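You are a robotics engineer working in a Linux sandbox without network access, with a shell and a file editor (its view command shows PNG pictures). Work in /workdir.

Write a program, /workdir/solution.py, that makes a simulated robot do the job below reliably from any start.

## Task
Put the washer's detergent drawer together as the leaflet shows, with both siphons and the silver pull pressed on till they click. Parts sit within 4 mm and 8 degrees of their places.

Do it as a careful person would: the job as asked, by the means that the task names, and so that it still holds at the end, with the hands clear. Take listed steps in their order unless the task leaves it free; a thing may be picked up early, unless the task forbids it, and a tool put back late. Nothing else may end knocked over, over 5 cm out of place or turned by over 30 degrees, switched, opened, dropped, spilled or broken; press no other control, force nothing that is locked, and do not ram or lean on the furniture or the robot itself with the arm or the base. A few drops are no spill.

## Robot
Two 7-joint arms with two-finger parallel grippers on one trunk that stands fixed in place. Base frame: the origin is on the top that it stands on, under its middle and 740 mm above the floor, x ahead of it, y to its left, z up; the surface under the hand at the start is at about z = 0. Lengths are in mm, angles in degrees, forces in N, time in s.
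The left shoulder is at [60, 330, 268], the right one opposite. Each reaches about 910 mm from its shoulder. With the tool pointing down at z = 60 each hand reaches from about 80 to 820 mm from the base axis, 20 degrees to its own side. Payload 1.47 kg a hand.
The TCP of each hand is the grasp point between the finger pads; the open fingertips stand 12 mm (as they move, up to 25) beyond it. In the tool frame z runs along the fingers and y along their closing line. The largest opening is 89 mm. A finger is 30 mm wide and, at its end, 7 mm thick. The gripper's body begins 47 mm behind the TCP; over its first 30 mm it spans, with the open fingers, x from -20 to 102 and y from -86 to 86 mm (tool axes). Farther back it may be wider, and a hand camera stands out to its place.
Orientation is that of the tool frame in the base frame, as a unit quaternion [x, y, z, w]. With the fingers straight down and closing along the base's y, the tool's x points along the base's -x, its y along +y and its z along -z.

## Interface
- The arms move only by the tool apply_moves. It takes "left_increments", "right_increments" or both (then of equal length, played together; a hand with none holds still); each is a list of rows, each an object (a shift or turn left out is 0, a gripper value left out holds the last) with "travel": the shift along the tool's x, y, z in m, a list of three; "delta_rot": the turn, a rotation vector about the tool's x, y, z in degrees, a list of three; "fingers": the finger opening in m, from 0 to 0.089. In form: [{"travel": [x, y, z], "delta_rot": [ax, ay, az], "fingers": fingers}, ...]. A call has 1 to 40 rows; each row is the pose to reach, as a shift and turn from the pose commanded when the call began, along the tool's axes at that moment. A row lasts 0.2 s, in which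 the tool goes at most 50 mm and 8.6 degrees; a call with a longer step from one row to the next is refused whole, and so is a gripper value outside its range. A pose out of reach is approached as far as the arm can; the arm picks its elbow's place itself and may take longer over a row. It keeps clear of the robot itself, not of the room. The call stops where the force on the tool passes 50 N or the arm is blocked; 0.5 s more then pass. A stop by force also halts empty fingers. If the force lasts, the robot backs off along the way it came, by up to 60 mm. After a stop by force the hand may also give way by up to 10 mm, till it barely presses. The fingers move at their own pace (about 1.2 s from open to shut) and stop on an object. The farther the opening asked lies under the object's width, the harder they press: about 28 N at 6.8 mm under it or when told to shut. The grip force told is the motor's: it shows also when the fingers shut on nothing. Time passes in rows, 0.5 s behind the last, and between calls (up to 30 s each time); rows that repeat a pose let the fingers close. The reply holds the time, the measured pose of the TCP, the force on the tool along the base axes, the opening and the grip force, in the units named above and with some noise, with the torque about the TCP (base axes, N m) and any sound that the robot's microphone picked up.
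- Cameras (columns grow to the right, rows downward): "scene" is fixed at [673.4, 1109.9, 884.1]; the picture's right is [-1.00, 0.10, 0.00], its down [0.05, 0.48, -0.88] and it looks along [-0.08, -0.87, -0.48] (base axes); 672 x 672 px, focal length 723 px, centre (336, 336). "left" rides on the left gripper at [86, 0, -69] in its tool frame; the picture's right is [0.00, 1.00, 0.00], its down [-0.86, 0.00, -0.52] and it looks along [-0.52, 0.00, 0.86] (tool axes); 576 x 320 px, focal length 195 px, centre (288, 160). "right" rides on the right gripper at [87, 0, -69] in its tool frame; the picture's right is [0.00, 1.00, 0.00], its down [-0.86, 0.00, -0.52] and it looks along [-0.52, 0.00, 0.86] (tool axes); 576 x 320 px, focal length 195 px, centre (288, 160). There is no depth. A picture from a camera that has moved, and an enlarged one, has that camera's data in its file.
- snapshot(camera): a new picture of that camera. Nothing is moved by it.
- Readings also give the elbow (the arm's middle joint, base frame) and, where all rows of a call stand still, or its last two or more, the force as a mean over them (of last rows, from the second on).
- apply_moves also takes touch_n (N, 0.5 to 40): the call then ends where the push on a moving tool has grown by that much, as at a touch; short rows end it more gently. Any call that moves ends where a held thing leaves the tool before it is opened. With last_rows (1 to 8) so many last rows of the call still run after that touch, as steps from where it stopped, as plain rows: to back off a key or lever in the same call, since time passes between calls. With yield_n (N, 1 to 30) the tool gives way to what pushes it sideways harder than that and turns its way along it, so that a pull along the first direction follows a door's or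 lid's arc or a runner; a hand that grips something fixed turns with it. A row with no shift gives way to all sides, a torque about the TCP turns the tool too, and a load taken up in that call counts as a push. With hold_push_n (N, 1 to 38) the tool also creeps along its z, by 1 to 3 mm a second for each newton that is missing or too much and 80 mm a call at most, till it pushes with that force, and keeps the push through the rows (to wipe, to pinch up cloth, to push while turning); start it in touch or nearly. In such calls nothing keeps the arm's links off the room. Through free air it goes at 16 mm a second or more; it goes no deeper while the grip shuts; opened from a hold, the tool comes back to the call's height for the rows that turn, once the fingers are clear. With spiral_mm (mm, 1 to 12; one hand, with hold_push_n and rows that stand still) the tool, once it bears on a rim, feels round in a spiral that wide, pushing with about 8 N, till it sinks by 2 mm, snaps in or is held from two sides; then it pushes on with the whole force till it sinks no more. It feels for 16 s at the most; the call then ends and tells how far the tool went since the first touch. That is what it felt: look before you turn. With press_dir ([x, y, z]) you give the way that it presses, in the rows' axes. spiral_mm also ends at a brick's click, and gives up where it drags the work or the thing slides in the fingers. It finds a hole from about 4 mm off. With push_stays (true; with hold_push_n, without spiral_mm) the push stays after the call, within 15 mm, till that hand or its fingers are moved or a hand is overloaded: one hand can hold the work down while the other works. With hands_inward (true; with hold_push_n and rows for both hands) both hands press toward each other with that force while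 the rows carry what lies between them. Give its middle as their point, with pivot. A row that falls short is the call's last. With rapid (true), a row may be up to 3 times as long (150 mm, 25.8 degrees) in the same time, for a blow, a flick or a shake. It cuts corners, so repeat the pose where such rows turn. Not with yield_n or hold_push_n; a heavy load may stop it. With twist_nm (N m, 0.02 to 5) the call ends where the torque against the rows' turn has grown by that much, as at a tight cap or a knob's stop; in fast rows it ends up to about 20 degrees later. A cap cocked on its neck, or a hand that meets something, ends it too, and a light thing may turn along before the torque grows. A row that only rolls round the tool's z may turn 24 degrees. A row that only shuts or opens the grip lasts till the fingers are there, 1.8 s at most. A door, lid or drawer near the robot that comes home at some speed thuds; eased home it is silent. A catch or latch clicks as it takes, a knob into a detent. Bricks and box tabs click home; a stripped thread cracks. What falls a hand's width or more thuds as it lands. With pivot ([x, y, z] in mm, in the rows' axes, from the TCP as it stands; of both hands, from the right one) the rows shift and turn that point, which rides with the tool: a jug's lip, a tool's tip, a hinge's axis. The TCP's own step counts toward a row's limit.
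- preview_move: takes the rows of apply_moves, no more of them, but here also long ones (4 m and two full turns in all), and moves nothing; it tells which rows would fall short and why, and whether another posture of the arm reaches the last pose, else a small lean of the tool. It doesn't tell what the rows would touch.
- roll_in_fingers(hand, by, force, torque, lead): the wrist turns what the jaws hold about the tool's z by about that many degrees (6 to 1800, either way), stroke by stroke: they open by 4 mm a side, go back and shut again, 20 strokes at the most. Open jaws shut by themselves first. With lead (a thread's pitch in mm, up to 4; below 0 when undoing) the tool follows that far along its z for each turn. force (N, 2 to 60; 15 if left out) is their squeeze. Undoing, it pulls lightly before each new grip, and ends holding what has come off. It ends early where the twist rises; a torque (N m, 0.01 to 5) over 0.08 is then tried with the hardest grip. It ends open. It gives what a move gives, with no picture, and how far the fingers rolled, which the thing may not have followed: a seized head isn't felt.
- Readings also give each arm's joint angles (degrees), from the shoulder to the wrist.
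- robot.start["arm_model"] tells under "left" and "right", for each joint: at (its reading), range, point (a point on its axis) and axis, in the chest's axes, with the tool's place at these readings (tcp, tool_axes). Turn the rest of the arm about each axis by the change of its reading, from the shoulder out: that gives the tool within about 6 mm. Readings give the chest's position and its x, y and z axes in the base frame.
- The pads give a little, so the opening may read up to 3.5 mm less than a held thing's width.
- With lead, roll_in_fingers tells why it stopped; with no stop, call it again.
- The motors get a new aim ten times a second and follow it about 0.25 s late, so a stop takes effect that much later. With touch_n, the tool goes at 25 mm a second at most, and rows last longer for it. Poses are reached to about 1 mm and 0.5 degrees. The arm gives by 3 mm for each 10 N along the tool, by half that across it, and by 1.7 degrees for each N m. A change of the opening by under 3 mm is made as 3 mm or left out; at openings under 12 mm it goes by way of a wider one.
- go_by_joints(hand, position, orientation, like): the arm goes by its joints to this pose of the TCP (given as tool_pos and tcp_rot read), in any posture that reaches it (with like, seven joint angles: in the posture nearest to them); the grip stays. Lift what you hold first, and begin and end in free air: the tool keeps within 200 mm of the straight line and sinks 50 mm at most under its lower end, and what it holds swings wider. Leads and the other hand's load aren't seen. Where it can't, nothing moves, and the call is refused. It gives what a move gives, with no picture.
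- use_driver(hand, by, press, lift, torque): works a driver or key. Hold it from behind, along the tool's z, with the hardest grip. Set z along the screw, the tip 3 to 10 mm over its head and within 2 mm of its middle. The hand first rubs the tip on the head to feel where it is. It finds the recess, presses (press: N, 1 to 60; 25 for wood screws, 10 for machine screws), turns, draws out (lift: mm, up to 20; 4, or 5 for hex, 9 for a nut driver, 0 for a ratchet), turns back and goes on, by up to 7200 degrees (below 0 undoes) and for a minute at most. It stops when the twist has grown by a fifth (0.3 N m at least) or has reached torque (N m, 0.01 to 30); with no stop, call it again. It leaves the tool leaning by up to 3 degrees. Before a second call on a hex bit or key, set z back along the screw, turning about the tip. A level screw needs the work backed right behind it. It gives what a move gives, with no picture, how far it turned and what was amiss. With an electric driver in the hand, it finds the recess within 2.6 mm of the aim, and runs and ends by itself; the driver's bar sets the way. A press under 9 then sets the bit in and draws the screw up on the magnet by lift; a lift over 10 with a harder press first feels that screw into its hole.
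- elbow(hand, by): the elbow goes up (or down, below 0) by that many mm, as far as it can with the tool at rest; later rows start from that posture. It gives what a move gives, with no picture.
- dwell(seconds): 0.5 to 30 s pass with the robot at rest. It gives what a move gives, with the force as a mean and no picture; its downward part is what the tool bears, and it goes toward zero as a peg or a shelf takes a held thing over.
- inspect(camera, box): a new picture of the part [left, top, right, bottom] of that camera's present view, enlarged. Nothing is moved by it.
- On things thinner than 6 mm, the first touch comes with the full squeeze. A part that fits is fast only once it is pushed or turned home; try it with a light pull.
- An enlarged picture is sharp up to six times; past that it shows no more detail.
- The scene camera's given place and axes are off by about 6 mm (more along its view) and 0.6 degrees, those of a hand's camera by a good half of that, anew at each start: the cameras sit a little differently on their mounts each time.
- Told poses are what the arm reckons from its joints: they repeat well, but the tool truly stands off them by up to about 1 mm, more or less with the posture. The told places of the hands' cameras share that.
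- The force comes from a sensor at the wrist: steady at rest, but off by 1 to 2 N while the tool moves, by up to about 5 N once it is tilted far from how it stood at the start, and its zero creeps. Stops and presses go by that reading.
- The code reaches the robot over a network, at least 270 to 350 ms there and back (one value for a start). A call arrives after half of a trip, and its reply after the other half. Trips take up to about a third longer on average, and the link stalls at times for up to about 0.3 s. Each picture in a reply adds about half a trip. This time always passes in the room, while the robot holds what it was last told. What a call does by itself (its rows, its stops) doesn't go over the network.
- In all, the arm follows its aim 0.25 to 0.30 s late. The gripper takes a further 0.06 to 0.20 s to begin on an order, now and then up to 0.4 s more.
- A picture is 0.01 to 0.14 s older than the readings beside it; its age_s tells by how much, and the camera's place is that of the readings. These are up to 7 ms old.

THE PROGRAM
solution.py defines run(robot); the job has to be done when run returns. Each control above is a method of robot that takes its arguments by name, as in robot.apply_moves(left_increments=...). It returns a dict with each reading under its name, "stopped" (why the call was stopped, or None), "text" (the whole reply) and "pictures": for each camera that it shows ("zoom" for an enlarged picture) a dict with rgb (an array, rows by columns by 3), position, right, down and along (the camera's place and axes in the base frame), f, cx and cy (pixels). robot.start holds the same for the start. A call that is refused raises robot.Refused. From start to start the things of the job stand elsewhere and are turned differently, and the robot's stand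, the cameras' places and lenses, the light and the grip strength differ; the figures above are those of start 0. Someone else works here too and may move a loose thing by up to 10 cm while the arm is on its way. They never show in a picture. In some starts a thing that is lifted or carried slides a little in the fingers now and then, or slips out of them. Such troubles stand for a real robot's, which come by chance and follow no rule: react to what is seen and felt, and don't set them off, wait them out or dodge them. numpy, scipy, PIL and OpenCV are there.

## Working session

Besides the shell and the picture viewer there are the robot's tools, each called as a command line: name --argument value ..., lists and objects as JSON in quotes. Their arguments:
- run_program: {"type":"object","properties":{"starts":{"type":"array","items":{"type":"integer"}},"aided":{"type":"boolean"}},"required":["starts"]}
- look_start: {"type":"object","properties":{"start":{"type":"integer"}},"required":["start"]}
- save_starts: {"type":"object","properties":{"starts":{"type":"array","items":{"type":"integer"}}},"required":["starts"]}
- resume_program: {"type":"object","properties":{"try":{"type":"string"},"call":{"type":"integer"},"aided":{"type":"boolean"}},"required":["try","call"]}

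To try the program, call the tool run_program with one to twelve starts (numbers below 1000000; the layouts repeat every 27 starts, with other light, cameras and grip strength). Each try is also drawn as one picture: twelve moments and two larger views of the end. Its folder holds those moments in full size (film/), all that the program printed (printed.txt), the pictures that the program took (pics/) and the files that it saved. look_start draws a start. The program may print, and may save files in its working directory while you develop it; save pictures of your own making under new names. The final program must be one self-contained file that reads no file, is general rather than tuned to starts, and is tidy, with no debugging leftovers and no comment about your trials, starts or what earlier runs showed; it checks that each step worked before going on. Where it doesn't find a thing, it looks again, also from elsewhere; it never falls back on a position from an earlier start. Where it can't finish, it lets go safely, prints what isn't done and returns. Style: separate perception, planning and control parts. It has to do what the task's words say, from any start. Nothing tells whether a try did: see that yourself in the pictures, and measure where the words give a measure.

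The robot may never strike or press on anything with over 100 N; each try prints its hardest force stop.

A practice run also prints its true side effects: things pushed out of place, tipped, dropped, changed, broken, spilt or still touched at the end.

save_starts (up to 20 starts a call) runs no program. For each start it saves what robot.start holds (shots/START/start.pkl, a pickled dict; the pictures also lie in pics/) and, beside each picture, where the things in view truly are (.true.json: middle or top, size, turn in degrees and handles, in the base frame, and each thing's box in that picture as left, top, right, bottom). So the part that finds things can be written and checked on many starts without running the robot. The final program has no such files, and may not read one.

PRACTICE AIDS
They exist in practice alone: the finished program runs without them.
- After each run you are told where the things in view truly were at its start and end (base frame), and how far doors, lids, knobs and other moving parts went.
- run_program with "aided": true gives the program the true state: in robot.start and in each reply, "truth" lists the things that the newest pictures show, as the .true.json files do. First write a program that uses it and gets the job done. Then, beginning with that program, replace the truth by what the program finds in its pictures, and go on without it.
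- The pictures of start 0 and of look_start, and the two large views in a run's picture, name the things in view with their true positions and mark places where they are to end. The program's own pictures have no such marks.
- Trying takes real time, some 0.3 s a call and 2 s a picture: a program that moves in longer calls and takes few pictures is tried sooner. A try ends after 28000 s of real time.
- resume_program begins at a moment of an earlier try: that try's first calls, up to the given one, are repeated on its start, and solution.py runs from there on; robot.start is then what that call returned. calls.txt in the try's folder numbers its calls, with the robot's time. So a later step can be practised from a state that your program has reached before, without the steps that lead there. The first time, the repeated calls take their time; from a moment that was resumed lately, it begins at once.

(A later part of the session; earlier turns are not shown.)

```bash
cd /workdir && wc -l src/*.py && cat src/grasp.py
```

```text
   208 src/geom.py
   358 src/grasp.py
   202 src/hand.py
   318 src/job.py
    88 src/kin.py
   202 src/look.py
   259 src/parts.py
   155 src/room.py
    89 src/scene.py
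   472 src/vision.py
  2351 total


HANDOVER = 7.0  # what passing a part to the other hand costs, against steep tools, tight berths and strained postures


@dataclass
class Grip:
    """A way to hold a part: the tool's pose in the part's frame, and the faces between the pads."""
    hold: np.ndarray
    pinch: Pinch
    cost: float = 0.0
    skims: bool = False  # the part is so flat that the fingertips have to feel for what it lies on
    mishaps: int = 0

    @property
    def width(self):
        return self.pinch.width

    @property
    def kind(self):
        return self.hold[:3, :3].round(2).tobytes(), self.pinch

    def opening(self, play):
        return round(np.clip(self.width + 2 * play, NARROW, FULL_OPENING))


@dataclass
class Goal:
    """A pose for a part, and the heights over it from which the part may be let go."""
    pose: np.ndarray
    cost: float = 0.0
    drops: tuple = (0,)


@dataclass
class Berth:
    """Where the tool stands to take a part, to let it go or to push it."""
    tool: np.ndarray
    opening: float
    cost: float
    goal: Goal = None
    drop: float = 0.0
    posture: np.ndarray = None


@dataclass
class Transfer:
    """How an arm takes a part, and where it leaves it unless it passes it to the other hand."""
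    reach: Reach
    grip: Grip
    taking: Berth
    leaving: Berth
    cost: float


@dataclass
class Meeting:
    """Where one hand holds a part out, and where the other waits to take it in a new grip."""
    giving: Berth
    waiting: Berth
    grip: Grip
    stand_off: float
    cost: float


def cheapest(options):
    return min(filter(None, options), key=lambda option: option.cost, default=None)


def lean(grip, at):
    """How far the tool leans when it holds a part that is in this pose."""
    return angle(at[:3, :3] @ grip.hold[:3, 2], -Z)


def finger_axes(part, pinch):
    """The tool's axes, in the part's frame, for each way to come at a pinch from above; and how awkward that way is."""
    up = part.pose[2, :3]
    spins = np.degrees(np.arctan2(-up[0], up[1])) + np.arange(0, 180, 15) if part.twins > 2 and not pinch.axis[2] else [0]
    for spin, flip in itertools.product(spins, SIDES):
        closing = flip * turn(Z, spin) @ pinch.axis
        slope = abs(up @ closing)
        for roll in np.arange(-180, 180, 7.5) if slope < (0.3 if part.twins > 2 else 0.75) else ():
            ahead = turn(closing, roll) @ (-Y if pinch.axis[2] else -Z)
            if (tilt := angle(ahead, -up)) < 63:
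                yield np.c_[cross(closing, ahead), closing, ahead], (tilt / 35) ** 2 + 6 * slope


def grips(part):
    """The ways to take hold of a part as it lies; those like ways that were tried before cost more."""
    up, found = part.pose[2, :3], []
    for pinch in part.pinches:
        tip, height = fingertip(pinch.width), up @ pinch.spot - (part.shape.skin @ up).min()
        for axes, cost in finger_axes(part, pinch):
            tool = part.pose @ pose(pinch.spot - tip * axes[:, 2], axes)
            cost += pinch.cost + 3 * sum(np.max(gap(tool, earlier)) < 25 for earlier in part.tried)
            for depth, aside in itertools.product(pinch.depths, (0, -6, 6, -11, 11)):
                overlap = 0.6 * (max(pinch.depths) - depth) + (aside / 8) ** 2
                found.append(Grip(pose(pinch.spot + axes @ (aside, 0, depth - tip), axes), pinch, cost + overlap))
            if height < 8 and abs(up @ axes[:, 1]) < 0.15:
                corner = np.clip(-100 * up @ axes[:, 0], -15, 15), 0, tip
                hold = pose(pinch.spot + (4 - height) * up - axes @ corner, axes)
                found.append(Grip(hold, pinch, cost + 2, skims=True))
    return found


def fits(part, grip, opening):
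    """Whether the fingers go round the part at this opening, and shut on the faces that they are meant for."""
    def nearest(points):
        points = apply(grip.hold, points)
        near = np.linalg.norm(points - part.shape.middle, axis=1) < part.shape.radius + 9
        return part.shape.distance(points[near]).min()

    return nearest(hand_skin(round(grip.width + 3), True)) > 0.8 and nearest(hand_skin(opening)) >= 1.5


def roomiest(terrain, at, grip, suits=lambda opening: True):
    """The berth at a part's pose with the opening that leaves the fingers most room, or None if there is no room."""
    options, tool = [], at @ grip.hold
    for play in (8, 5, 3):
        opening = grip.opening(play)
        skin = np.vstack([hand_skin(opening), hand_skin(round(grip.width), True)])
        room = min(play, terrain.leeway(apply(tool, skin)))
        if room and suits(opening):
            options.append(Berth(tool, opening, 6 / room))
            if room == play:
                break
    return cheapest(options)


def reachable(reach, berth):
    """The berth with the arm's posture, if the arm gets there straight down from above."""
    posture, cost = reach.posture(berth.tool)
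    if posture is None or reach.posture(shifted(berth.tool, 80 * Z), posture)[1] > 2.5:
        return None
    return replace(berth, posture=posture, cost=berth.cost + cost)


def takings(reach, part, rating):
    """The grips in which an arm can take a part as it lies, with their berths, in the order of a rating."""
    found = collections.Counter()
    for grip in sorted((grip for grip in grips(part) if rating(grip) < np.inf), key=rating):
        if found[grip.kind] < 3:
            berth = roomiest(reach.terrain, part.pose, grip, functools.partial(fits, part, grip))
            if berth := berth and reachable(reach, berth):
                found[grip.kind] += 1
                yield grip, berth


def plan_leaving(reach, grip, goals):
    """The best berth from which a part that is held in this grip comes to one of the goals."""
    lowest = apply(goals[0].pose @ grip.hold, hand_skin(round(grip.width)))[:, 2].min() if goals else 0
    berths = []
    for goal in goals[:300]:
        options = []
        for drop in (d for d in goal.drops if d + lowest > 1):
            if berth := roomiest(reach.terrain, shifted(goal.pose, drop * Z), grip):
                options.append(replace(berth, goal=goal, drop=drop, cost=berth.cost + goal.cost + drop / 6))
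                if berth.cost <= 2:
                    break
        berths += [cheapest(options)] if options else []
        if len(berths) > 40:
            break
    within_reach = filter(None, (reachable(reach, berth) for berth in sorted(berths, key=lambda b: b.cost)))
    return cheapest(itertools.islice(within_reach, 8))


def loaded_skin(part, grip):
    return np.vstack([hand_skin(round(grip.width)), apply(inverse(grip.hold), part.shape.skin)])


def seats(part):
    """The goals at which a part is fitted."""
    drops = tuple(range(0, max(int(part.lead_in) - 9, 1), 4))
    return [Goal(part.base.pose @ pose(part.seat, turn(Z, spin)), 0, drops)
            for spin in np.linspace(0, 360, part.twins, endpoint=False)]


def awkwardness(part, grip):
    """What it costs to fit a part in this grip, with a leaning tool or a camera that sees it at a grazing angle."""
    tilt, steepness = lean(grip, np.eye(4)), 30 if part.twins > 2 or part.pose[2, 2] < 0.5 else 15
    grazing = _ramp(unit(apply(grip.hold, CAMERA[:3, 3]))[2], 0.65, 0.3)
    return grip.cost + (tilt / steepness) ** 2 + 2 * grazing if tilt < 70 else np.inf


def plan_fitting(reach, part):
    """The best way for one arm to take a part straight to its seat."""
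    found, rating = [], functools.partial(awkwardness, part)
    for count, (grip, taking) in enumerate(takings(reach, part, rating)):
        if count > (30 if found else 90) or (found and rating(grip) + 2 > cheapest(found).cost):
            break
        if leaving := plan_leaving(reach, grip, seats(part)):
            found.append(Transfer(reach, grip, taking, leaving, rating(grip) + taking.cost + leaving.cost))
    for transfer in sorted(found, key=lambda t: t.cost)[:4]:
        taking, leaving = transfer.taking, transfer.leaving
        if (reach.route(taking.tool, taking.posture, hand_skin(taking.opening))
                and reach.route(leaving.tool, leaving.posture, loaded_skin(part, transfer.grip),
                                (taking.tool, taking.posture))):
            return transfer
    return None


def apart(first, second):
    """Whether two hands keep clear of each other in these grips on one part, shut or a little open."""
    between = inverse(first.hold) @ second.hold
    return between[2, 2] < 0.4 and all(
        hand_shape(first.opening(a)).distance(apply(between, hand_skin(second.opening(b), tips_only))).min() > 4
        for a, b, tips_only in ((0, 0, True), (0, 6, False), (6, 0, False)))


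def second_grips(part, held, rests, rating):
    """Grips for a second hand on a part that is held, with the tool upright in one of the part's ways of lying."""
    options = [grip for rest in rests for grip in grips(replace(part, pose=pose(rot=rest), tried=[]))
               if not grip.skims and lean(grip, pose(rot=rest)) < 25]
    found = collections.Counter()
    for grip in sorted(options, key=rating)[:900]:
        if found[grip.kind] < 1 and apart(held, grip) and fits(part, grip, grip.opening(6)):
            found[grip.kind] += 1
            yield replace(grip, cost=rating(grip))


def seat_grips(reach, part, held):
    """The grips in which an arm can take a part over from the other hand and fit it."""
    rating = functools.partial(awkwardness, replace(part, pose=np.eye(4)))
    for grip in itertools.islice(second_grips(part, held, part.rests[:1], rating), 12):
        if leaving := plan_leaving(reach, grip, seats(part)):
            yield replace(grip, cost=grip.cost + leaving.cost)


def meeting_poses(giver, part, held, grip):
    """Poses in the air between the arms for a part that two hands hold, with each tool pointing inward and down."""
    first, second, options = held.hold[:3, 2], grip.hold[:3, 2], []
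    skins = np.vstack([apply(g.hold, hand_skin(g.opening(6))[::5]) for g in (held, grip)]) - part.shape.middle
    inward = -np.sign(giver.arm.shoulder[1]) * Y
    across = Rotation.align_vectors(inward, first - second)[0].as_matrix()
    for roll, slant, yaw in itertools.product(range(0, 360, 20), (0, -25, 25), (0, -25, 25)):
        rot = turn(Z, yaw) @ turn(X, slant) @ turn(Y, roll) @ across
        tools = np.stack([first, second]) @ rot.T
        for x, y, extra in itertools.product((450, 380, 520), (0, -130, 130), (0, 70)) if tools[:, 2].max() < 0.1 else ():
            middle = np.array([x, y, TRAVEL_HEIGHT + 15 + extra - (skins @ rot[2]).min()])
            strain = (abs(slant) + abs(yaw)) / 50 + np.linalg.norm(middle - (450, 0, 100)) / 100 + tools[:, 2].sum()
            options.append((strain, pose(middle - rot @ part.shape.middle, rot)))
    return [at for _, at in sorted(options, key=lambda option: option[0])]


def plan_meeting(giver, taker, part, held, grip, origin):
    """The best place for the arms to meet, with ways to it that are free."""
    stand_off, found = max(110, part.shape.radius + 45), []
    for at in meeting_poses(giver, part, held, grip)[:500]:
        tools = at @ held.hold, at @ grip.hold
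        (offer, strain), (take, stretch) = giver.posture(tools[0]), taker.posture(tools[1])
        if np.isfinite(strain + stretch) and giver.posture(tools[0] @ pose(-stand_off * Z), offer)[1] < 2.5:
            waiting, beside = tools[1] @ pose(-stand_off * Z), Reach(taker.hand, taker.terrain, offer)
            wait, shift = beside.posture(waiting, take)
            if (shift < 2.5 and giver.route(tools[0], offer, loaded_skin(part, held), origin)
                    and beside.route(waiting, wait, hand_skin(grip.opening(6)))):
                found.append(Meeting(Berth(tools[0], held.opening(6), strain, posture=offer),
                                     Berth(waiting, grip.opening(6), stretch, posture=wait),
                                     grip, stand_off, HANDOVER + grip.cost + (strain + stretch) / 2))
        if len(found) == 5:
            break
    return cheapest(found)


def plan_handover(giver, taker, part, held, origin=None, back=True):
    """A meeting after which the other hand can fit the part or, if it may go `back`, return it in a better grip."""
    options = sorted(itertools.islice(seat_grips(taker, part, held), 4), key=lambda grip: grip.cost)
    if back:
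        others = itertools.islice(second_grips(part, held, part.rests, lambda grip: grip.cost), 20)
        returns = (replace(grip, cost=grip.cost + HANDOVER) for grip in others if any(seat_grips(giver, part, grip)))
        options = itertools.chain(options, itertools.islice(returns, 4))
    return next(filter(None, (plan_meeting(giver, taker, part, held, grip, origin) for grip in options)), None)


def plan_passing(giver, taker, part, back):
    """A good way for one arm to take a part and pass it to the other."""
    options, found = itertools.islice(takings(giver, part, lambda grip: grip.cost), 60), []
    for grip, taking in sorted(options, key=lambda option: option[0].cost + option[1].cost)[:3 if back else None]:
        if found and (back or grip.cost + taking.cost + HANDOVER + 6 > cheapest(found).cost or len(found) > 12):
            break
        if giver.route(taking.tool, taking.posture, hand_skin(taking.opening)):
            if meeting := plan_handover(giver, taker, part, grip, (taking.tool, taking.posture), back):
                found.append(Transfer(giver, grip, taking, None, grip.cost + taking.cost + meeting.cost))
    return cheapest(found)


def plan_transfer(reaches, part):
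    """The best way to begin with a part; the second arm, and passing it between both, count where the first is awkward."""
    first, second = reaches
    best = plan_fitting(first, part)
    if not best or best.cost > 6:
        other = plan_fitting(second, part)
        best = cheapest([best, other and replace(other, cost=other.cost + 2)])
    for back in (False, True):
        if not best or best.cost > (2 + 2 * back) * HANDOVER:
            best = cheapest([best, plan_passing(first, second, part, back), plan_passing(second, first, part, back)])
    return best


def free_spots(terrain, part, rest, boards):
    """Goals at which a part lies on a board in a given way, those with most room around them first."""
    goals, shape = [], part.shape
    ring = 50 * unit([v for v in itertools.product((-1, 0, 1), (-1, 0, 1), (0,))])
    for yaw in range(0, 360, 30):
        rot = turn(Z, yaw) @ rest
        body = (shape.skin[::3] - shape.middle) @ rot.T
        lift = -((shape.skin - shape.middle) @ rot[2]).min()
        for board, x, y in itertools.product(boards, range(-75, 76, 25), range(-100, 101, 25)):
            middle = np.r_[apply(board.pose, (x, y, 0))[:2], BOARD_TOP + lift]
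            if terrain.height(middle + 1.2 * body).min() > BOARD_TOP - 1 > terrain.height(middle + body, 12).max() - 2:
                crowding = np.abs(terrain.height(middle + ring, 26) - BOARD_TOP).mean() / 10
                way = np.linalg.norm(middle - part.pose[:3, 3])
                goals.append(Goal(pose(middle - rot @ shape.middle, rot), crowding + np.hypot(x, y) / 100 + way / 150, (0, 3)))
    return sorted(goals, key=lambda goal: goal.cost)


def plan_setting_down(reach, part, grip, boards):
    """A berth from which a held part comes to lie on a board, in the way that leans the tool least."""
    rests = [rest @ turn(Z, 360 * k / part.twins) for rest in part.rests for k in range(part.twins)]
    for rest in sorted((r for r in rests if lean(grip, pose(rot=r)) < 70), key=lambda r: lean(grip, pose(rot=r)))[:3]:
        if berth := plan_leaving(reach, grip, free_spots(reach.terrain, part, rest, boards)):
            return berth
    return None


def plan_poke(reach, tip, headings, path=(np.zeros(3),)):
    """The best berth for shut fingers that point down at a spot and go on by each of the path's shifts."""
    berths = []
    for heading in headings:
        tool = pose(tip + fingertip(0) * Z, tool_down(heading))
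        room = min(reach.terrain.leeway(apply(shifted(tool, by), hand_skin(0))) for by in path)
        berths.append(room and reachable(reach, Berth(tool, 0, 6 / room)))
    return cheapest(berths)


def plan_dragging(reach, part):
    """A berth on top of a part that is hemmed in, and a level way from there to where the fingers get round it."""
    terrain, points, options = reach.terrain, apply(part.pose, part.shape.skin), []
    top = points[points[:, 2] > points[:, 2].max() - 1.5].mean(axis=0)
    ring = 0.6 * turn(Z, np.arange(0, 360, 20)[:, None]) @ X * part.shape.radius + part.middle

    def snags(by):
        return (terrain.height(points + by) > points[:, 2] + 3).sum()

    for heading, length in itertools.product(yaw_of(part.base.pose) + np.arange(0, 360, 15), (8, 16, 25, 35)):
        path = np.linspace(0, length, length // 3 + 1)[:, None] * turn(Z, heading)[:, 0]
        outward = np.linalg.norm((top + path[-1] - TABLE_MIDDLE)[:2] / (200, 500))
        if max(map(snags, path)) <= snags(path[0]) + 2 and (outward < 1.2 or path[-1] @ (top - TABLE_MIDDLE) < 0):
            crowding = sum(np.minimum(terrain.height(ring + path[-1], margin), 40).mean() for margin in (8, 18, 26))
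            options.append((crowding - length / 10, path))
    found = []
    for _, path in sorted(options, key=lambda option: option[0]):
        fresh = all(np.linalg.norm(path[-1] - way) > 9 for _, _, way in found)
        headings = yaw_of(part.base.pose) + np.arange(0, 360, 45)
        if fresh and len(found) < 6 and (berth := plan_poke(reach, top, headings, path)):
            moved = replace(part, pose=shifted(part.pose, path[-1]))
            grip, taking = next(takings(reach, moved, lambda grip: grip.cost), (None, None))
            found.append((grip.cost + taking.cost if grip else 100, berth, path[-1]))
    return min(found, key=lambda option: option[0], default=(0, None, None))[1:]
```

```bash
cd /workdir && cat t47.py t48.py; diff src_ctx7a/grasp.py src/grasp.py
```

```text
"""planning regression over the layouts: t47.py srcdir half [idxs]"""
import sys
exec(open('t26.py').read().split("if __name__")[0].replace("open('off.py').read()","open('off.py').read().replace('src/',sys.argv[1]+'/')"))
runs={}
for r in sorted(glob.glob('runs/01[789]_start*')+glob.glob('runs/02[1-9]_start*')):
    if len(glob.glob(r+'/state_*'))>=1: runs[int(r.split('start')[1])%27]=r[5:]
for lay in sorted(runs)[int(sys.argv[2])::2]:
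    out=[]
    for idx in map(int,sys.argv[3].split(',')) if len(sys.argv)>3 else range(10):
        run=runs[lay]; f=sorted(glob.glob(f'runs/{run}/state_*.pkl'),key=lambda s:int(s.split('_')[-1][:-4]))
        sc,A=setup(run,idx); p=sc.parts[idx]
        # pose as closely examined
        if 'L' not in globals() or L[0]!=run: L=(run,[(z['call'],z['poses']) for z in pickle.load(open(f'runs/{run}/log.pkl','rb'))[0]],open(f'runs/{run}/log.txt').read())
        import re
        m=re.search(r'CHECKPOINT '+p.name+r'.*?v(\d+) \d+s\] (plan|DRAG)',L[2],re.S)
        if m: p.pose=L[1][int(m[1])][1].get(p.name,p.pose)
        t0=time.time(); tr=plan_transfer(A.reaches(A.nearest(p.middle),p),p)
        out.append((f"{tr.reach.hand.name[0]}{'' if tr.leaving else 'P'}{tr.cost:.0f}" if tr else 'NONE')+(f'({time.time()-t0:.0f}s)' if time.time()-t0>10 else ''))
    print(f'{lay:2}',*(f'{o:9}' for o in out),flush=True)
"""t48.py run:idx : passing options"""
import sys,re
exec(open('t26.py').read().split("if __name__")[0])
def case(a):
    run,idx=a.split(':'); idx=int(idx); sc,A=setup(run,idx); p=sc.parts[idx]
    cache=f'sets/poses_{run}.pkl'
    if not os.path.exists(cache): pickle.dump([z['poses'] for z in pickle.load(open(f'runs/{run}/log.pkl','rb'))[0]],open(cache,'wb'))
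    m=re.search(r'CHECKPOINT '+p.name+r'.*?v(\d+) \d+s\] (plan|DRAG)',open(f'runs/{run}/log.txt').read(),re.S)
    if m: p.pose=pickle.load(open(cache,'rb'))[int(m[1])].get(p.name,p.pose)
    return sc,A,p
if __name__=='__main__':
  for a in sys.argv[1:]:
    sc,A,p=case(a); R=A.reaches(A.nearest(p.middle),p); print(a,p.name,p.middle.round(),p.pose[2,:3].round(2))
    t0=time.time(); opts=list(itertools.islice(takings(R[0],p,lambda g:g.cost),400)); print(len(opts),time.time()-t0)
    seen=collections.Counter()
    for k,(g,t) in sorted(enumerate(opts),key=lambda o:o[1][0].cost+o[1][1].cost):
        seen[g.pinch]+=1
        if seen[g.pinch]>2: continue
        t0=time.time(); sg=list(itertools.islice(seat_grips(R[1],p,g),4))
        print(k,g.pinch.spot,g.width,f'{g.cost:.1f} {t.cost:.1f}',g.hold[:3,2].round(2),[(s.width,round(float(s.cost),1)) for s in sg],f'{time.time()-t0:.1f}s')
8c8
<     """A way to hold a part: the tool's pose in the part's frame, and the part's width between the pads."""
---
>     """A way to hold a part: the tool's pose in the part's frame, and the faces between the pads."""
10c10
<     width: float
---
>     pinch: Pinch
15a16,19
>     def width(self):
>         return self.pinch.width
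> 
>     @property
17c21
<         return self.hold[:3, :3].round(2).tobytes(), self.width
---
>         return self.hold[:3, :3].round(2).tobytes(), self.pinch
94c98
<                 found.append(Grip(pose(pinch.spot + axes @ (aside, 0, depth - tip), axes), pinch.width, cost + overlap))
---
>                 found.append(Grip(pose(pinch.spot + axes @ (aside, 0, depth - tip), axes), pinch, cost + overlap))
98c102
<                 found.append(Grip(hold, pinch.width, cost + 2, skims=True))
---
>                 found.append(Grip(hold, pinch, cost + 2, skims=True))
272,273c276,279
<     options = itertools.islice(takings(giver, part, lambda grip: grip.cost), 45)
<     for grip, taking in sorted(options, key=lambda option: option[0].cost + option[1].cost)[:3 if back else 45]:
---
>     options, found = itertools.islice(takings(giver, part, lambda grip: grip.cost), 60), []
>     for grip, taking in sorted(options, key=lambda option: option[0].cost + option[1].cost)[:3 if back else None]:
>         if found and (back or grip.cost + taking.cost + HANDOVER + 6 > cheapest(found).cost or len(found) > 12):
>             break
276,277c282,283
<                 return Transfer(giver, grip, taking, None, grip.cost + taking.cost + meeting.cost)
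<     return None
---
>                 found.append(Transfer(giver, grip, taking, None, grip.cost + taking.cost + meeting.cost))
>     return cheapest(found)
```

```bash
cd /workdir && cat src/job.py
```

```text
class Job:
    """Fits the parts one after the other."""

    def __init__(self, robot):
        self.scene = Scene()
        self.arms = Arms(robot, self.scene)
        self.lookout = Lookout(self.arms, self.scene)

    def prepare(self):
        self.arms.clear_the_way()
        self.lookout.survey()

    def fit_part(self, part):
        """Looks how things stand with a part and does what that calls for, till it is fitted."""
        for _ in range(20):
            if part.fitted:
                return
            try:
                if hand := self.arms.loaded():
                    self.carry_on(hand)
                else:
                    self.step(part)
            except Setback as setback:
                print(f"The {part.name}: {setback}.")
                self.back_off()
        if not part.fitted:
            raise Setback(f"the {part.name} won't go in")

    def step(self, part):
        scene, lookout = self.scene, self.lookout
        views = lookout.locate(part)
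        lookout.recheck(views, [thing for thing in scene.known(part) if not getattr(thing, "fitted", False)])
        hand = views[0].hand
        if np.linalg.norm(part.middle - apply(part.base.pose, part.seat)) < 120 and part.misfit()[2] < 25:
            lookout.locate(scene.shell)
        if part.seated() and part.clicked == part.clicks:
            part.fitted = True
        elif part.engaged() and not part.stuck:
            self.press(part, hand)
        elif transfer := plan_transfer(self.arms.reaches(hand, part), part):
            log("plan", describe(transfer))  # dev
            self.take(part, transfer)
            if transfer.leaving:
                self.deliver(transfer.reach, transfer.leaving)
            elif not self.hand_over(transfer.reach.hand):
                raise Setback("the other hand can't take it over")
        else:
            self.drag(part, hand)

    def carry_on(self, hand):
        """Brings what a hand holds to its seat, by way of the other hand if need be; failing that, sets it down."""
        part, mishaps = hand.part, hand.grip.mishaps
        if mishaps:
            for thing in dict.fromkeys((self.scene.shell, part.base)):
                self.lookout.locate(thing)
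            self.lookout.held(hand)
        reach = self.arms.reach(hand)
        if mishaps < 3 and lean(hand.grip, np.eye(4)) < 70 and (berth := plan_leaving(reach, hand.grip, seats(part))):
            self.deliver(reach, berth)
        elif mishaps >= 3 or not self.hand_over(hand):
            self.set_down(hand)

    def back_off(self):
        """Lifts the hands out from among the things; fingers that hold nothing are opened a little first."""
        for hand in self.arms.hands:
            if hand.part and not hand.pinches(hand.grip.width):
                hand.forget_load()
            if hand.part:
                hand.grip.mishaps += 1
            lowest = apply(hand.tool, hand.skin())[:, 2].min()
            if lowest < TRAVEL_HEIGHT:
                hand.rise(TRAVEL_HEIGHT + 5 - lowest, 8)

    def take(self, part, transfer):
        """Closes the fingers on a part and lifts it."""
        reach, grip, berth = transfer.reach, transfer.grip, transfer.taking
        hand, closing, tip = reach.hand, berth.tool[:3, 1], [fingertip(grip.width) * Z]
        rise = apply(part.pose, part.shape.skin)[:, 2].max() + 10 - apply(berth.tool, hand_skin(berth.opening, True))[:, 2].min()
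        above = rise * unit(Z - closing[2] * closing)
        self.arms.go(reach, shifted(berth.tool, above), berth.posture, berth.opening)
        self.lookout.confirm(hand, part)
        goal = part.pose @ grip.hold
        part.tried.append(goal)
        hand.settle(shifted(goal, above), tip, 0.8)
        hand.slide(goal, 3, touch_n=5)
        log("down", twist_between(hand.tool, goal))  # dev
        if gap(hand.tool, goal)[0] > 2.5:
            raise Setback("the fingers met something")
        if grip.skims:
            hand.run([np.zeros(6)] * 2, grip.opening(3))
            hand.rise(-10, 0.6, touch_n=3.5)
            log("skim", twist_between(hand.tool, goal), hand.force)  # dev
        slack = apply(inverse(goal), hand.tool[:3, 3]) * (1, 0, 1)
        hand.set_fingers(0)
        log("shut", hand.width, hand.force)  # dev
        if not hand.pinches(grip.width):
            hand.set_fingers(berth.opening)
            raise Setback("the fingers missed it")
        hand.bear(part, replace(grip, hold=grip.hold @ pose(slack)))
        part.clicked = part.stuck = False
        if reason := hand.rise(45, 8):
            raise Setback(f"the lift was {reason}")
        self.lookout.held(hand)

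    def hand_over(self, giver):
        """Passes the held part to the other hand in the air; tells whether there is a way to."""
        part, taker = giver.part, giver.other
        reaches = self.arms.reaches(giver, part)
        meeting = plan_handover(*reaches, part, giver.grip)
        if not meeting:
            return False
        log("meeting", meeting.giving.tool[:3, 3], meeting.giving.tool[:3, 2], meeting.waiting.tool[:3, 2], meeting.grip.width, lean(meeting.grip, np.eye(4)), meeting.cost)  # dev
        self.arms.go(reaches[0], meeting.giving.tool, meeting.giving.posture)
        giver.bear(part, replace(giver.grip, hold=self.lookout.held(giver)))
        self.arms.go_beside(taker, meeting.waiting)
        try:
            self.receive(taker, part, meeting.grip)
        finally:
            empty, berth = (giver, meeting.giving) if taker.part else (taker, meeting.waiting)
            empty.set_fingers(berth.opening)
            empty.slide(empty.tool @ pose(-meeting.stand_off * Z), 12)
        self.lookout.held(taker)
        return True

    def receive(self, taker, part, grip):
        """Closes the fingers on a part that the other hand holds out."""
        depth = fingertip(taker.width) - apply(inverse(grip.hold), part.shape.skin)[:, 2].min()
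        before = grip.hold @ pose(-(depth + 8) * Z)
        stopped = taker.slide(part.pose @ before, 15)
        at = self.lookout.glance(taker, part, part.middle, part.shape.radius + 8, (2.5, 2.5, 2.5, 1.5, 1.5, 1.5))
        if stopped or at is None:
            raise Setback("the other hand doesn't see it")
        taker.run([twist_between(taker.tool, at @ before)] * 2)
        taker.slide(at @ grip.hold, 3, touch_n=5)
        log("over", twist_between(taker.tool, at @ grip.hold), taker.force)  # dev
        if gap(taker.tool, at @ grip.hold)[0] > 2.5:
            raise Setback("the other hand's fingers met something")
        slack = apply(inverse(at @ grip.hold), taker.tool[:3, 3]) * (1, 0, 1)
        taker.set_fingers(0)
        log("shut", taker.width, taker.force)  # dev
        if not taker.pinches(grip.width):
            raise Setback("the other hand's fingers missed it")
        taker.other.forget_load()
        taker.bear(part, replace(grip, hold=grip.hold @ pose(slack)))

    def deliver(self, reach, berth):
        hand, part, snaps = reach.hand, reach.hand.part, reach.hand.snaps
        self.insert(reach, berth)
        part.clicked = part.clicks and hand.snaps > snaps
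        if part.clicks:
            self.press(part, hand)
        elif not part.mark or len(part.tried) == 1:  # one that may have tumbled is examined anew
            self.check(part, hand)

    def let_go(self, hand, opening):
        hand.forget_load()
        hand.set_fingers(opening)
        hand.rise(45, 8)

    def set_down(self, hand):
        """Lays the held part on a board."""
        part, reach = hand.part, self.arms.reach(hand)
        berth = plan_setting_down(reach, part, hand.grip, self.scene.boards)
        if not berth:
            raise Setback("there is no place for it")
        goal = berth.goal.pose
        self.arms.go_over(reach, goal @ hand.grip.hold, berth.posture)
        hold = self.lookout.held(hand)
        hand.settle(shifted(goal, 5 * Z) @ hold, apply(inverse(hold), [part.shape.middle]), 1.5)
        hand.slide(shifted(goal, -3 * Z) @ hold, 0.6, touch_n=2.5)
        log("set down", twist_between(hand.tool @ inverse(hold), goal), hand.force)  # dev
        self.let_go(hand, berth.opening)
        part.pose = goal

    def insert(self, reach, berth):
        """Lines a held part up over its seat by sight, lowers it in by touch and lets it go."""
        hand, part, base = reach.hand, reach.hand.part, reach.hand.part.base
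        in_base = pose(part.seat, base.pose[:3, :3].T @ berth.goal.pose[:3, :3])
        foot = [(x, y, 0) for x, y in itertools.product(*zip(part.shape.low[:2], part.shape.high[:2]))]
        self.arms.go_over(reach, berth.goal.pose @ hand.grip.hold, berth.posture)
        for look in range(4):
            hold = self.lookout.held(hand)
            if not self.lookout.follow(hand, base, apply(base.pose, part.seat) + 30 * Z):
                raise Setback(f"the {base.name} has moved")
            seat = base.pose @ in_base
            aim = base.pose @ shifted(in_base, (part.lead_in + 3) * Z + np.multiply(part.stand_off, look == 0)) @ hold
            miss = np.abs(apply(aim @ inverse(hold), foot) - apply(hand.tool @ inverse(hold), foot))[:, :2].max()
            hand.settle(aim, apply(inverse(hold), foot), 0.3 if look else 0.8)
            if look and miss < 1.5:
                break

        def height():
            return (hand.tool @ inverse(hold))[2, 3] - seat[2, 3]

        stopped = hand.rise(-9, 0.8, touch_n=3)
        log("lead", height(), bool(stopped), hand.force, twist_between(hand.tool @ inverse(hold), seat))  # dev
        if not stopped:
            stopped = hand.rise(berth.drop - 1 - height(), 1.2, touch_n=4)
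            log("in", height(), bool(stopped), hand.force, twist_between(hand.tool @ inverse(hold), seat))  # dev
        entered = max(berth.drop + 3.5, part.guided)
        if height() > entered and part.clicks and hand.pinches(hand.grip.width):
            reply = hand.run([np.zeros(6)] * 2, hold_push_n=8, spiral_mm=3, press_dir=(-Z @ hand.tool[:3, :3]).tolist())
            log("SPIRAL", height(), reply["stopped"], twist_between(hand.tool @ inverse(hold), seat))  # dev
        if height() > entered or not hand.pinches(hand.grip.width):
            raise Setback("it doesn't find its way in")
        self.let_go(hand, berth.opening)
        part.pose = shifted(seat, max(height() - 45 - berth.drop, 0) * Z)

    def press(self, part, hand):
        """Presses a part home with the shut fingertips, harder and harder till it clicks."""
        crown = part.crown or (0, 0, part.shape.high[2])
        seat = part.base.pose @ pose(part.seat, part.base.pose[:3, :3].T @ part.pose[:3, :3])
        way = apply(seat, crown) - apply(part.pose, crown)
        for reach in self.arms.reaches(hand, part):
            if berth := plan_poke(reach, apply(part.pose, crown), yaw_of(seat) + np.arange(0, 360, 45), (0 * Z, way[2] * Z)):
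                break
        else:
            raise Setback("the fingers can't get at its top")
        hand, tip = reach.hand, [fingertip(0) * Z]
        self.arms.go(reach, shifted(berth.tool, 25 * Z), berth.posture, 0)
        at = self.lookout.glance(hand, part, part.middle, part.shape.radius + 10, (1, 1, 3, 1, 1, 1))
        if at is None:
            raise Setback("it isn't in its seat")
        berth.tool[:3, 3] += apply(at, crown) - apply(part.pose, crown)
        hand.settle(shifted(berth.tool, 10 * Z), tip, 0.8)

        def height():
            return apply(hand.tool, tip)[0, 2] - apply(seat, crown)[2]

        snaps, rest = hand.snaps, hand.force
        hand.rise(-height() - 4, 1.2, touch_n=4)
        log("touch", height(), hand.force)  # dev
        limit = 42 if part.clicks and not part.clicked else 15
        for _ in range(16):
            missing = limit - (hand.force - rest)[2]
            if missing < 3 or hand.snaps > snaps or hand.rise(-min(2.5, missing / 5), 1.0):
                break
            log("press", height(), hand.force)  # dev
        part.clicked = part.clicks and (part.clicked or hand.snaps > snaps or (missing < 3 and height() < 2))
        part.stuck = not part.clicked if part.clicks else height() > 3.5
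        hand.run([np.r_[0, 0, up, 0, 0, 0] for up in (4, 8, 14, 25, 40, 55)])
        part.pose = seat
        self.check(part, hand)

    def check(self, part, hand):
        """Notes the part as fitted if the pictures from where the hand is show it in its seat."""
        local = inverse(part.base.pose) @ part.pose
        if self.lookout.follow(hand, part.base, part.middle):
            part.pose = part.base.pose @ local
            at = self.lookout.glance(hand, part, part.middle, part.shape.radius + 10, (0.7, 0.7, 4, 1.5, 1.5, 1))
            if at is not None:
                part.pose = at
                part.fitted = part.seated() and part.clicked == part.clicks
        log("CHECK", part.name, part.fitted, list(part.misfit()))  # dev

    def drag(self, part, hand):
        """Presses lightly on a part that can't be taken hold of, and draws it to where there is more room."""
        for reach in self.arms.reaches(hand, part):
            berth, way = plan_dragging(reach, part)
            if berth:
                hand = reach.hand
                self.arms.go(reach, shifted(berth.tool, 25 * Z), berth.posture, 0)
                self.lookout.confirm(hand, part)
                if not hand.rise(-30, 1.2, touch_n=3):
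                    raise Setback("the fingers missed it")
                log("DRAG", way, twist_between(hand.tool, berth.tool), hand.force)  # dev
                hand.slide(shifted(hand.tool, way), 2, hold_push_n=5)
                log("dragged", twist_between(hand.tool, berth.tool), hand.force)  # dev
                hand.rise(50, 8)
                part.pose = shifted(part.pose, way)
                return
        raise Setback("it can't be taken hold of")

    def inspect(self):
        """Looks at the drawer from several sides; a part that isn't seen in its seat no longer counts as fitted."""
        scene, shell = self.scene, self.scene.shell
        views = self.lookout.around(shell, 210, 4)
        if self.lookout.find(shell, views, shell.middle, 20) < 0.42:
            self.lookout.locate(shell)
            views = self.lookout.around(shell, 210, 4)
        for part in scene.parts:
            others = scene.known(part)
            part.pose = fit(part.shape, part.pose, views, (2, 2, 3, 2, 2, 2), (3, 2, 1.4, 1, 0.7, 0.5), others)
            part.fitted = part.fitted and support(part.shape, part.pose, views, others)[0] > 0.4 and part.seated()
            log("FINAL", part.name, part.fitted, support(part.shape, part.pose, views, others)[0], list(part.misfit()))  # dev

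    def withdraw(self):
        """Sets down what is still held and takes the hands clear."""
        for hand in self.arms.hands:
            with contextlib.suppress(Setback):
                if hand.part:
                    self.set_down(hand)
            if hand.part:
                hand.rise(-apply(hand.tool, hand.skin())[:, 2].min(), 4, touch_n=3)
                self.let_go(hand, hand.width + 10)
            with contextlib.suppress(Setback):
                self.back_off()
                self.arms.park(hand)


def run(robot):
    job = Job(robot)
    parts = job.scene.parts
    try:
        job.prepare()
        for _ in range(3):
            for part in parts:
                job.fit_part(part)
            job.inspect()
            if all(part.fitted for part in parts):
                break
    except (Setback, robot.Refused) as trouble:
        print(f"Stopped: {trouble}.")
    job.withdraw()
    missing = [part.name for part in parts if not part.fitted]
    print(f"Not fitted: {', '.join(missing)}." if missing else "The drawer is put together.")
```

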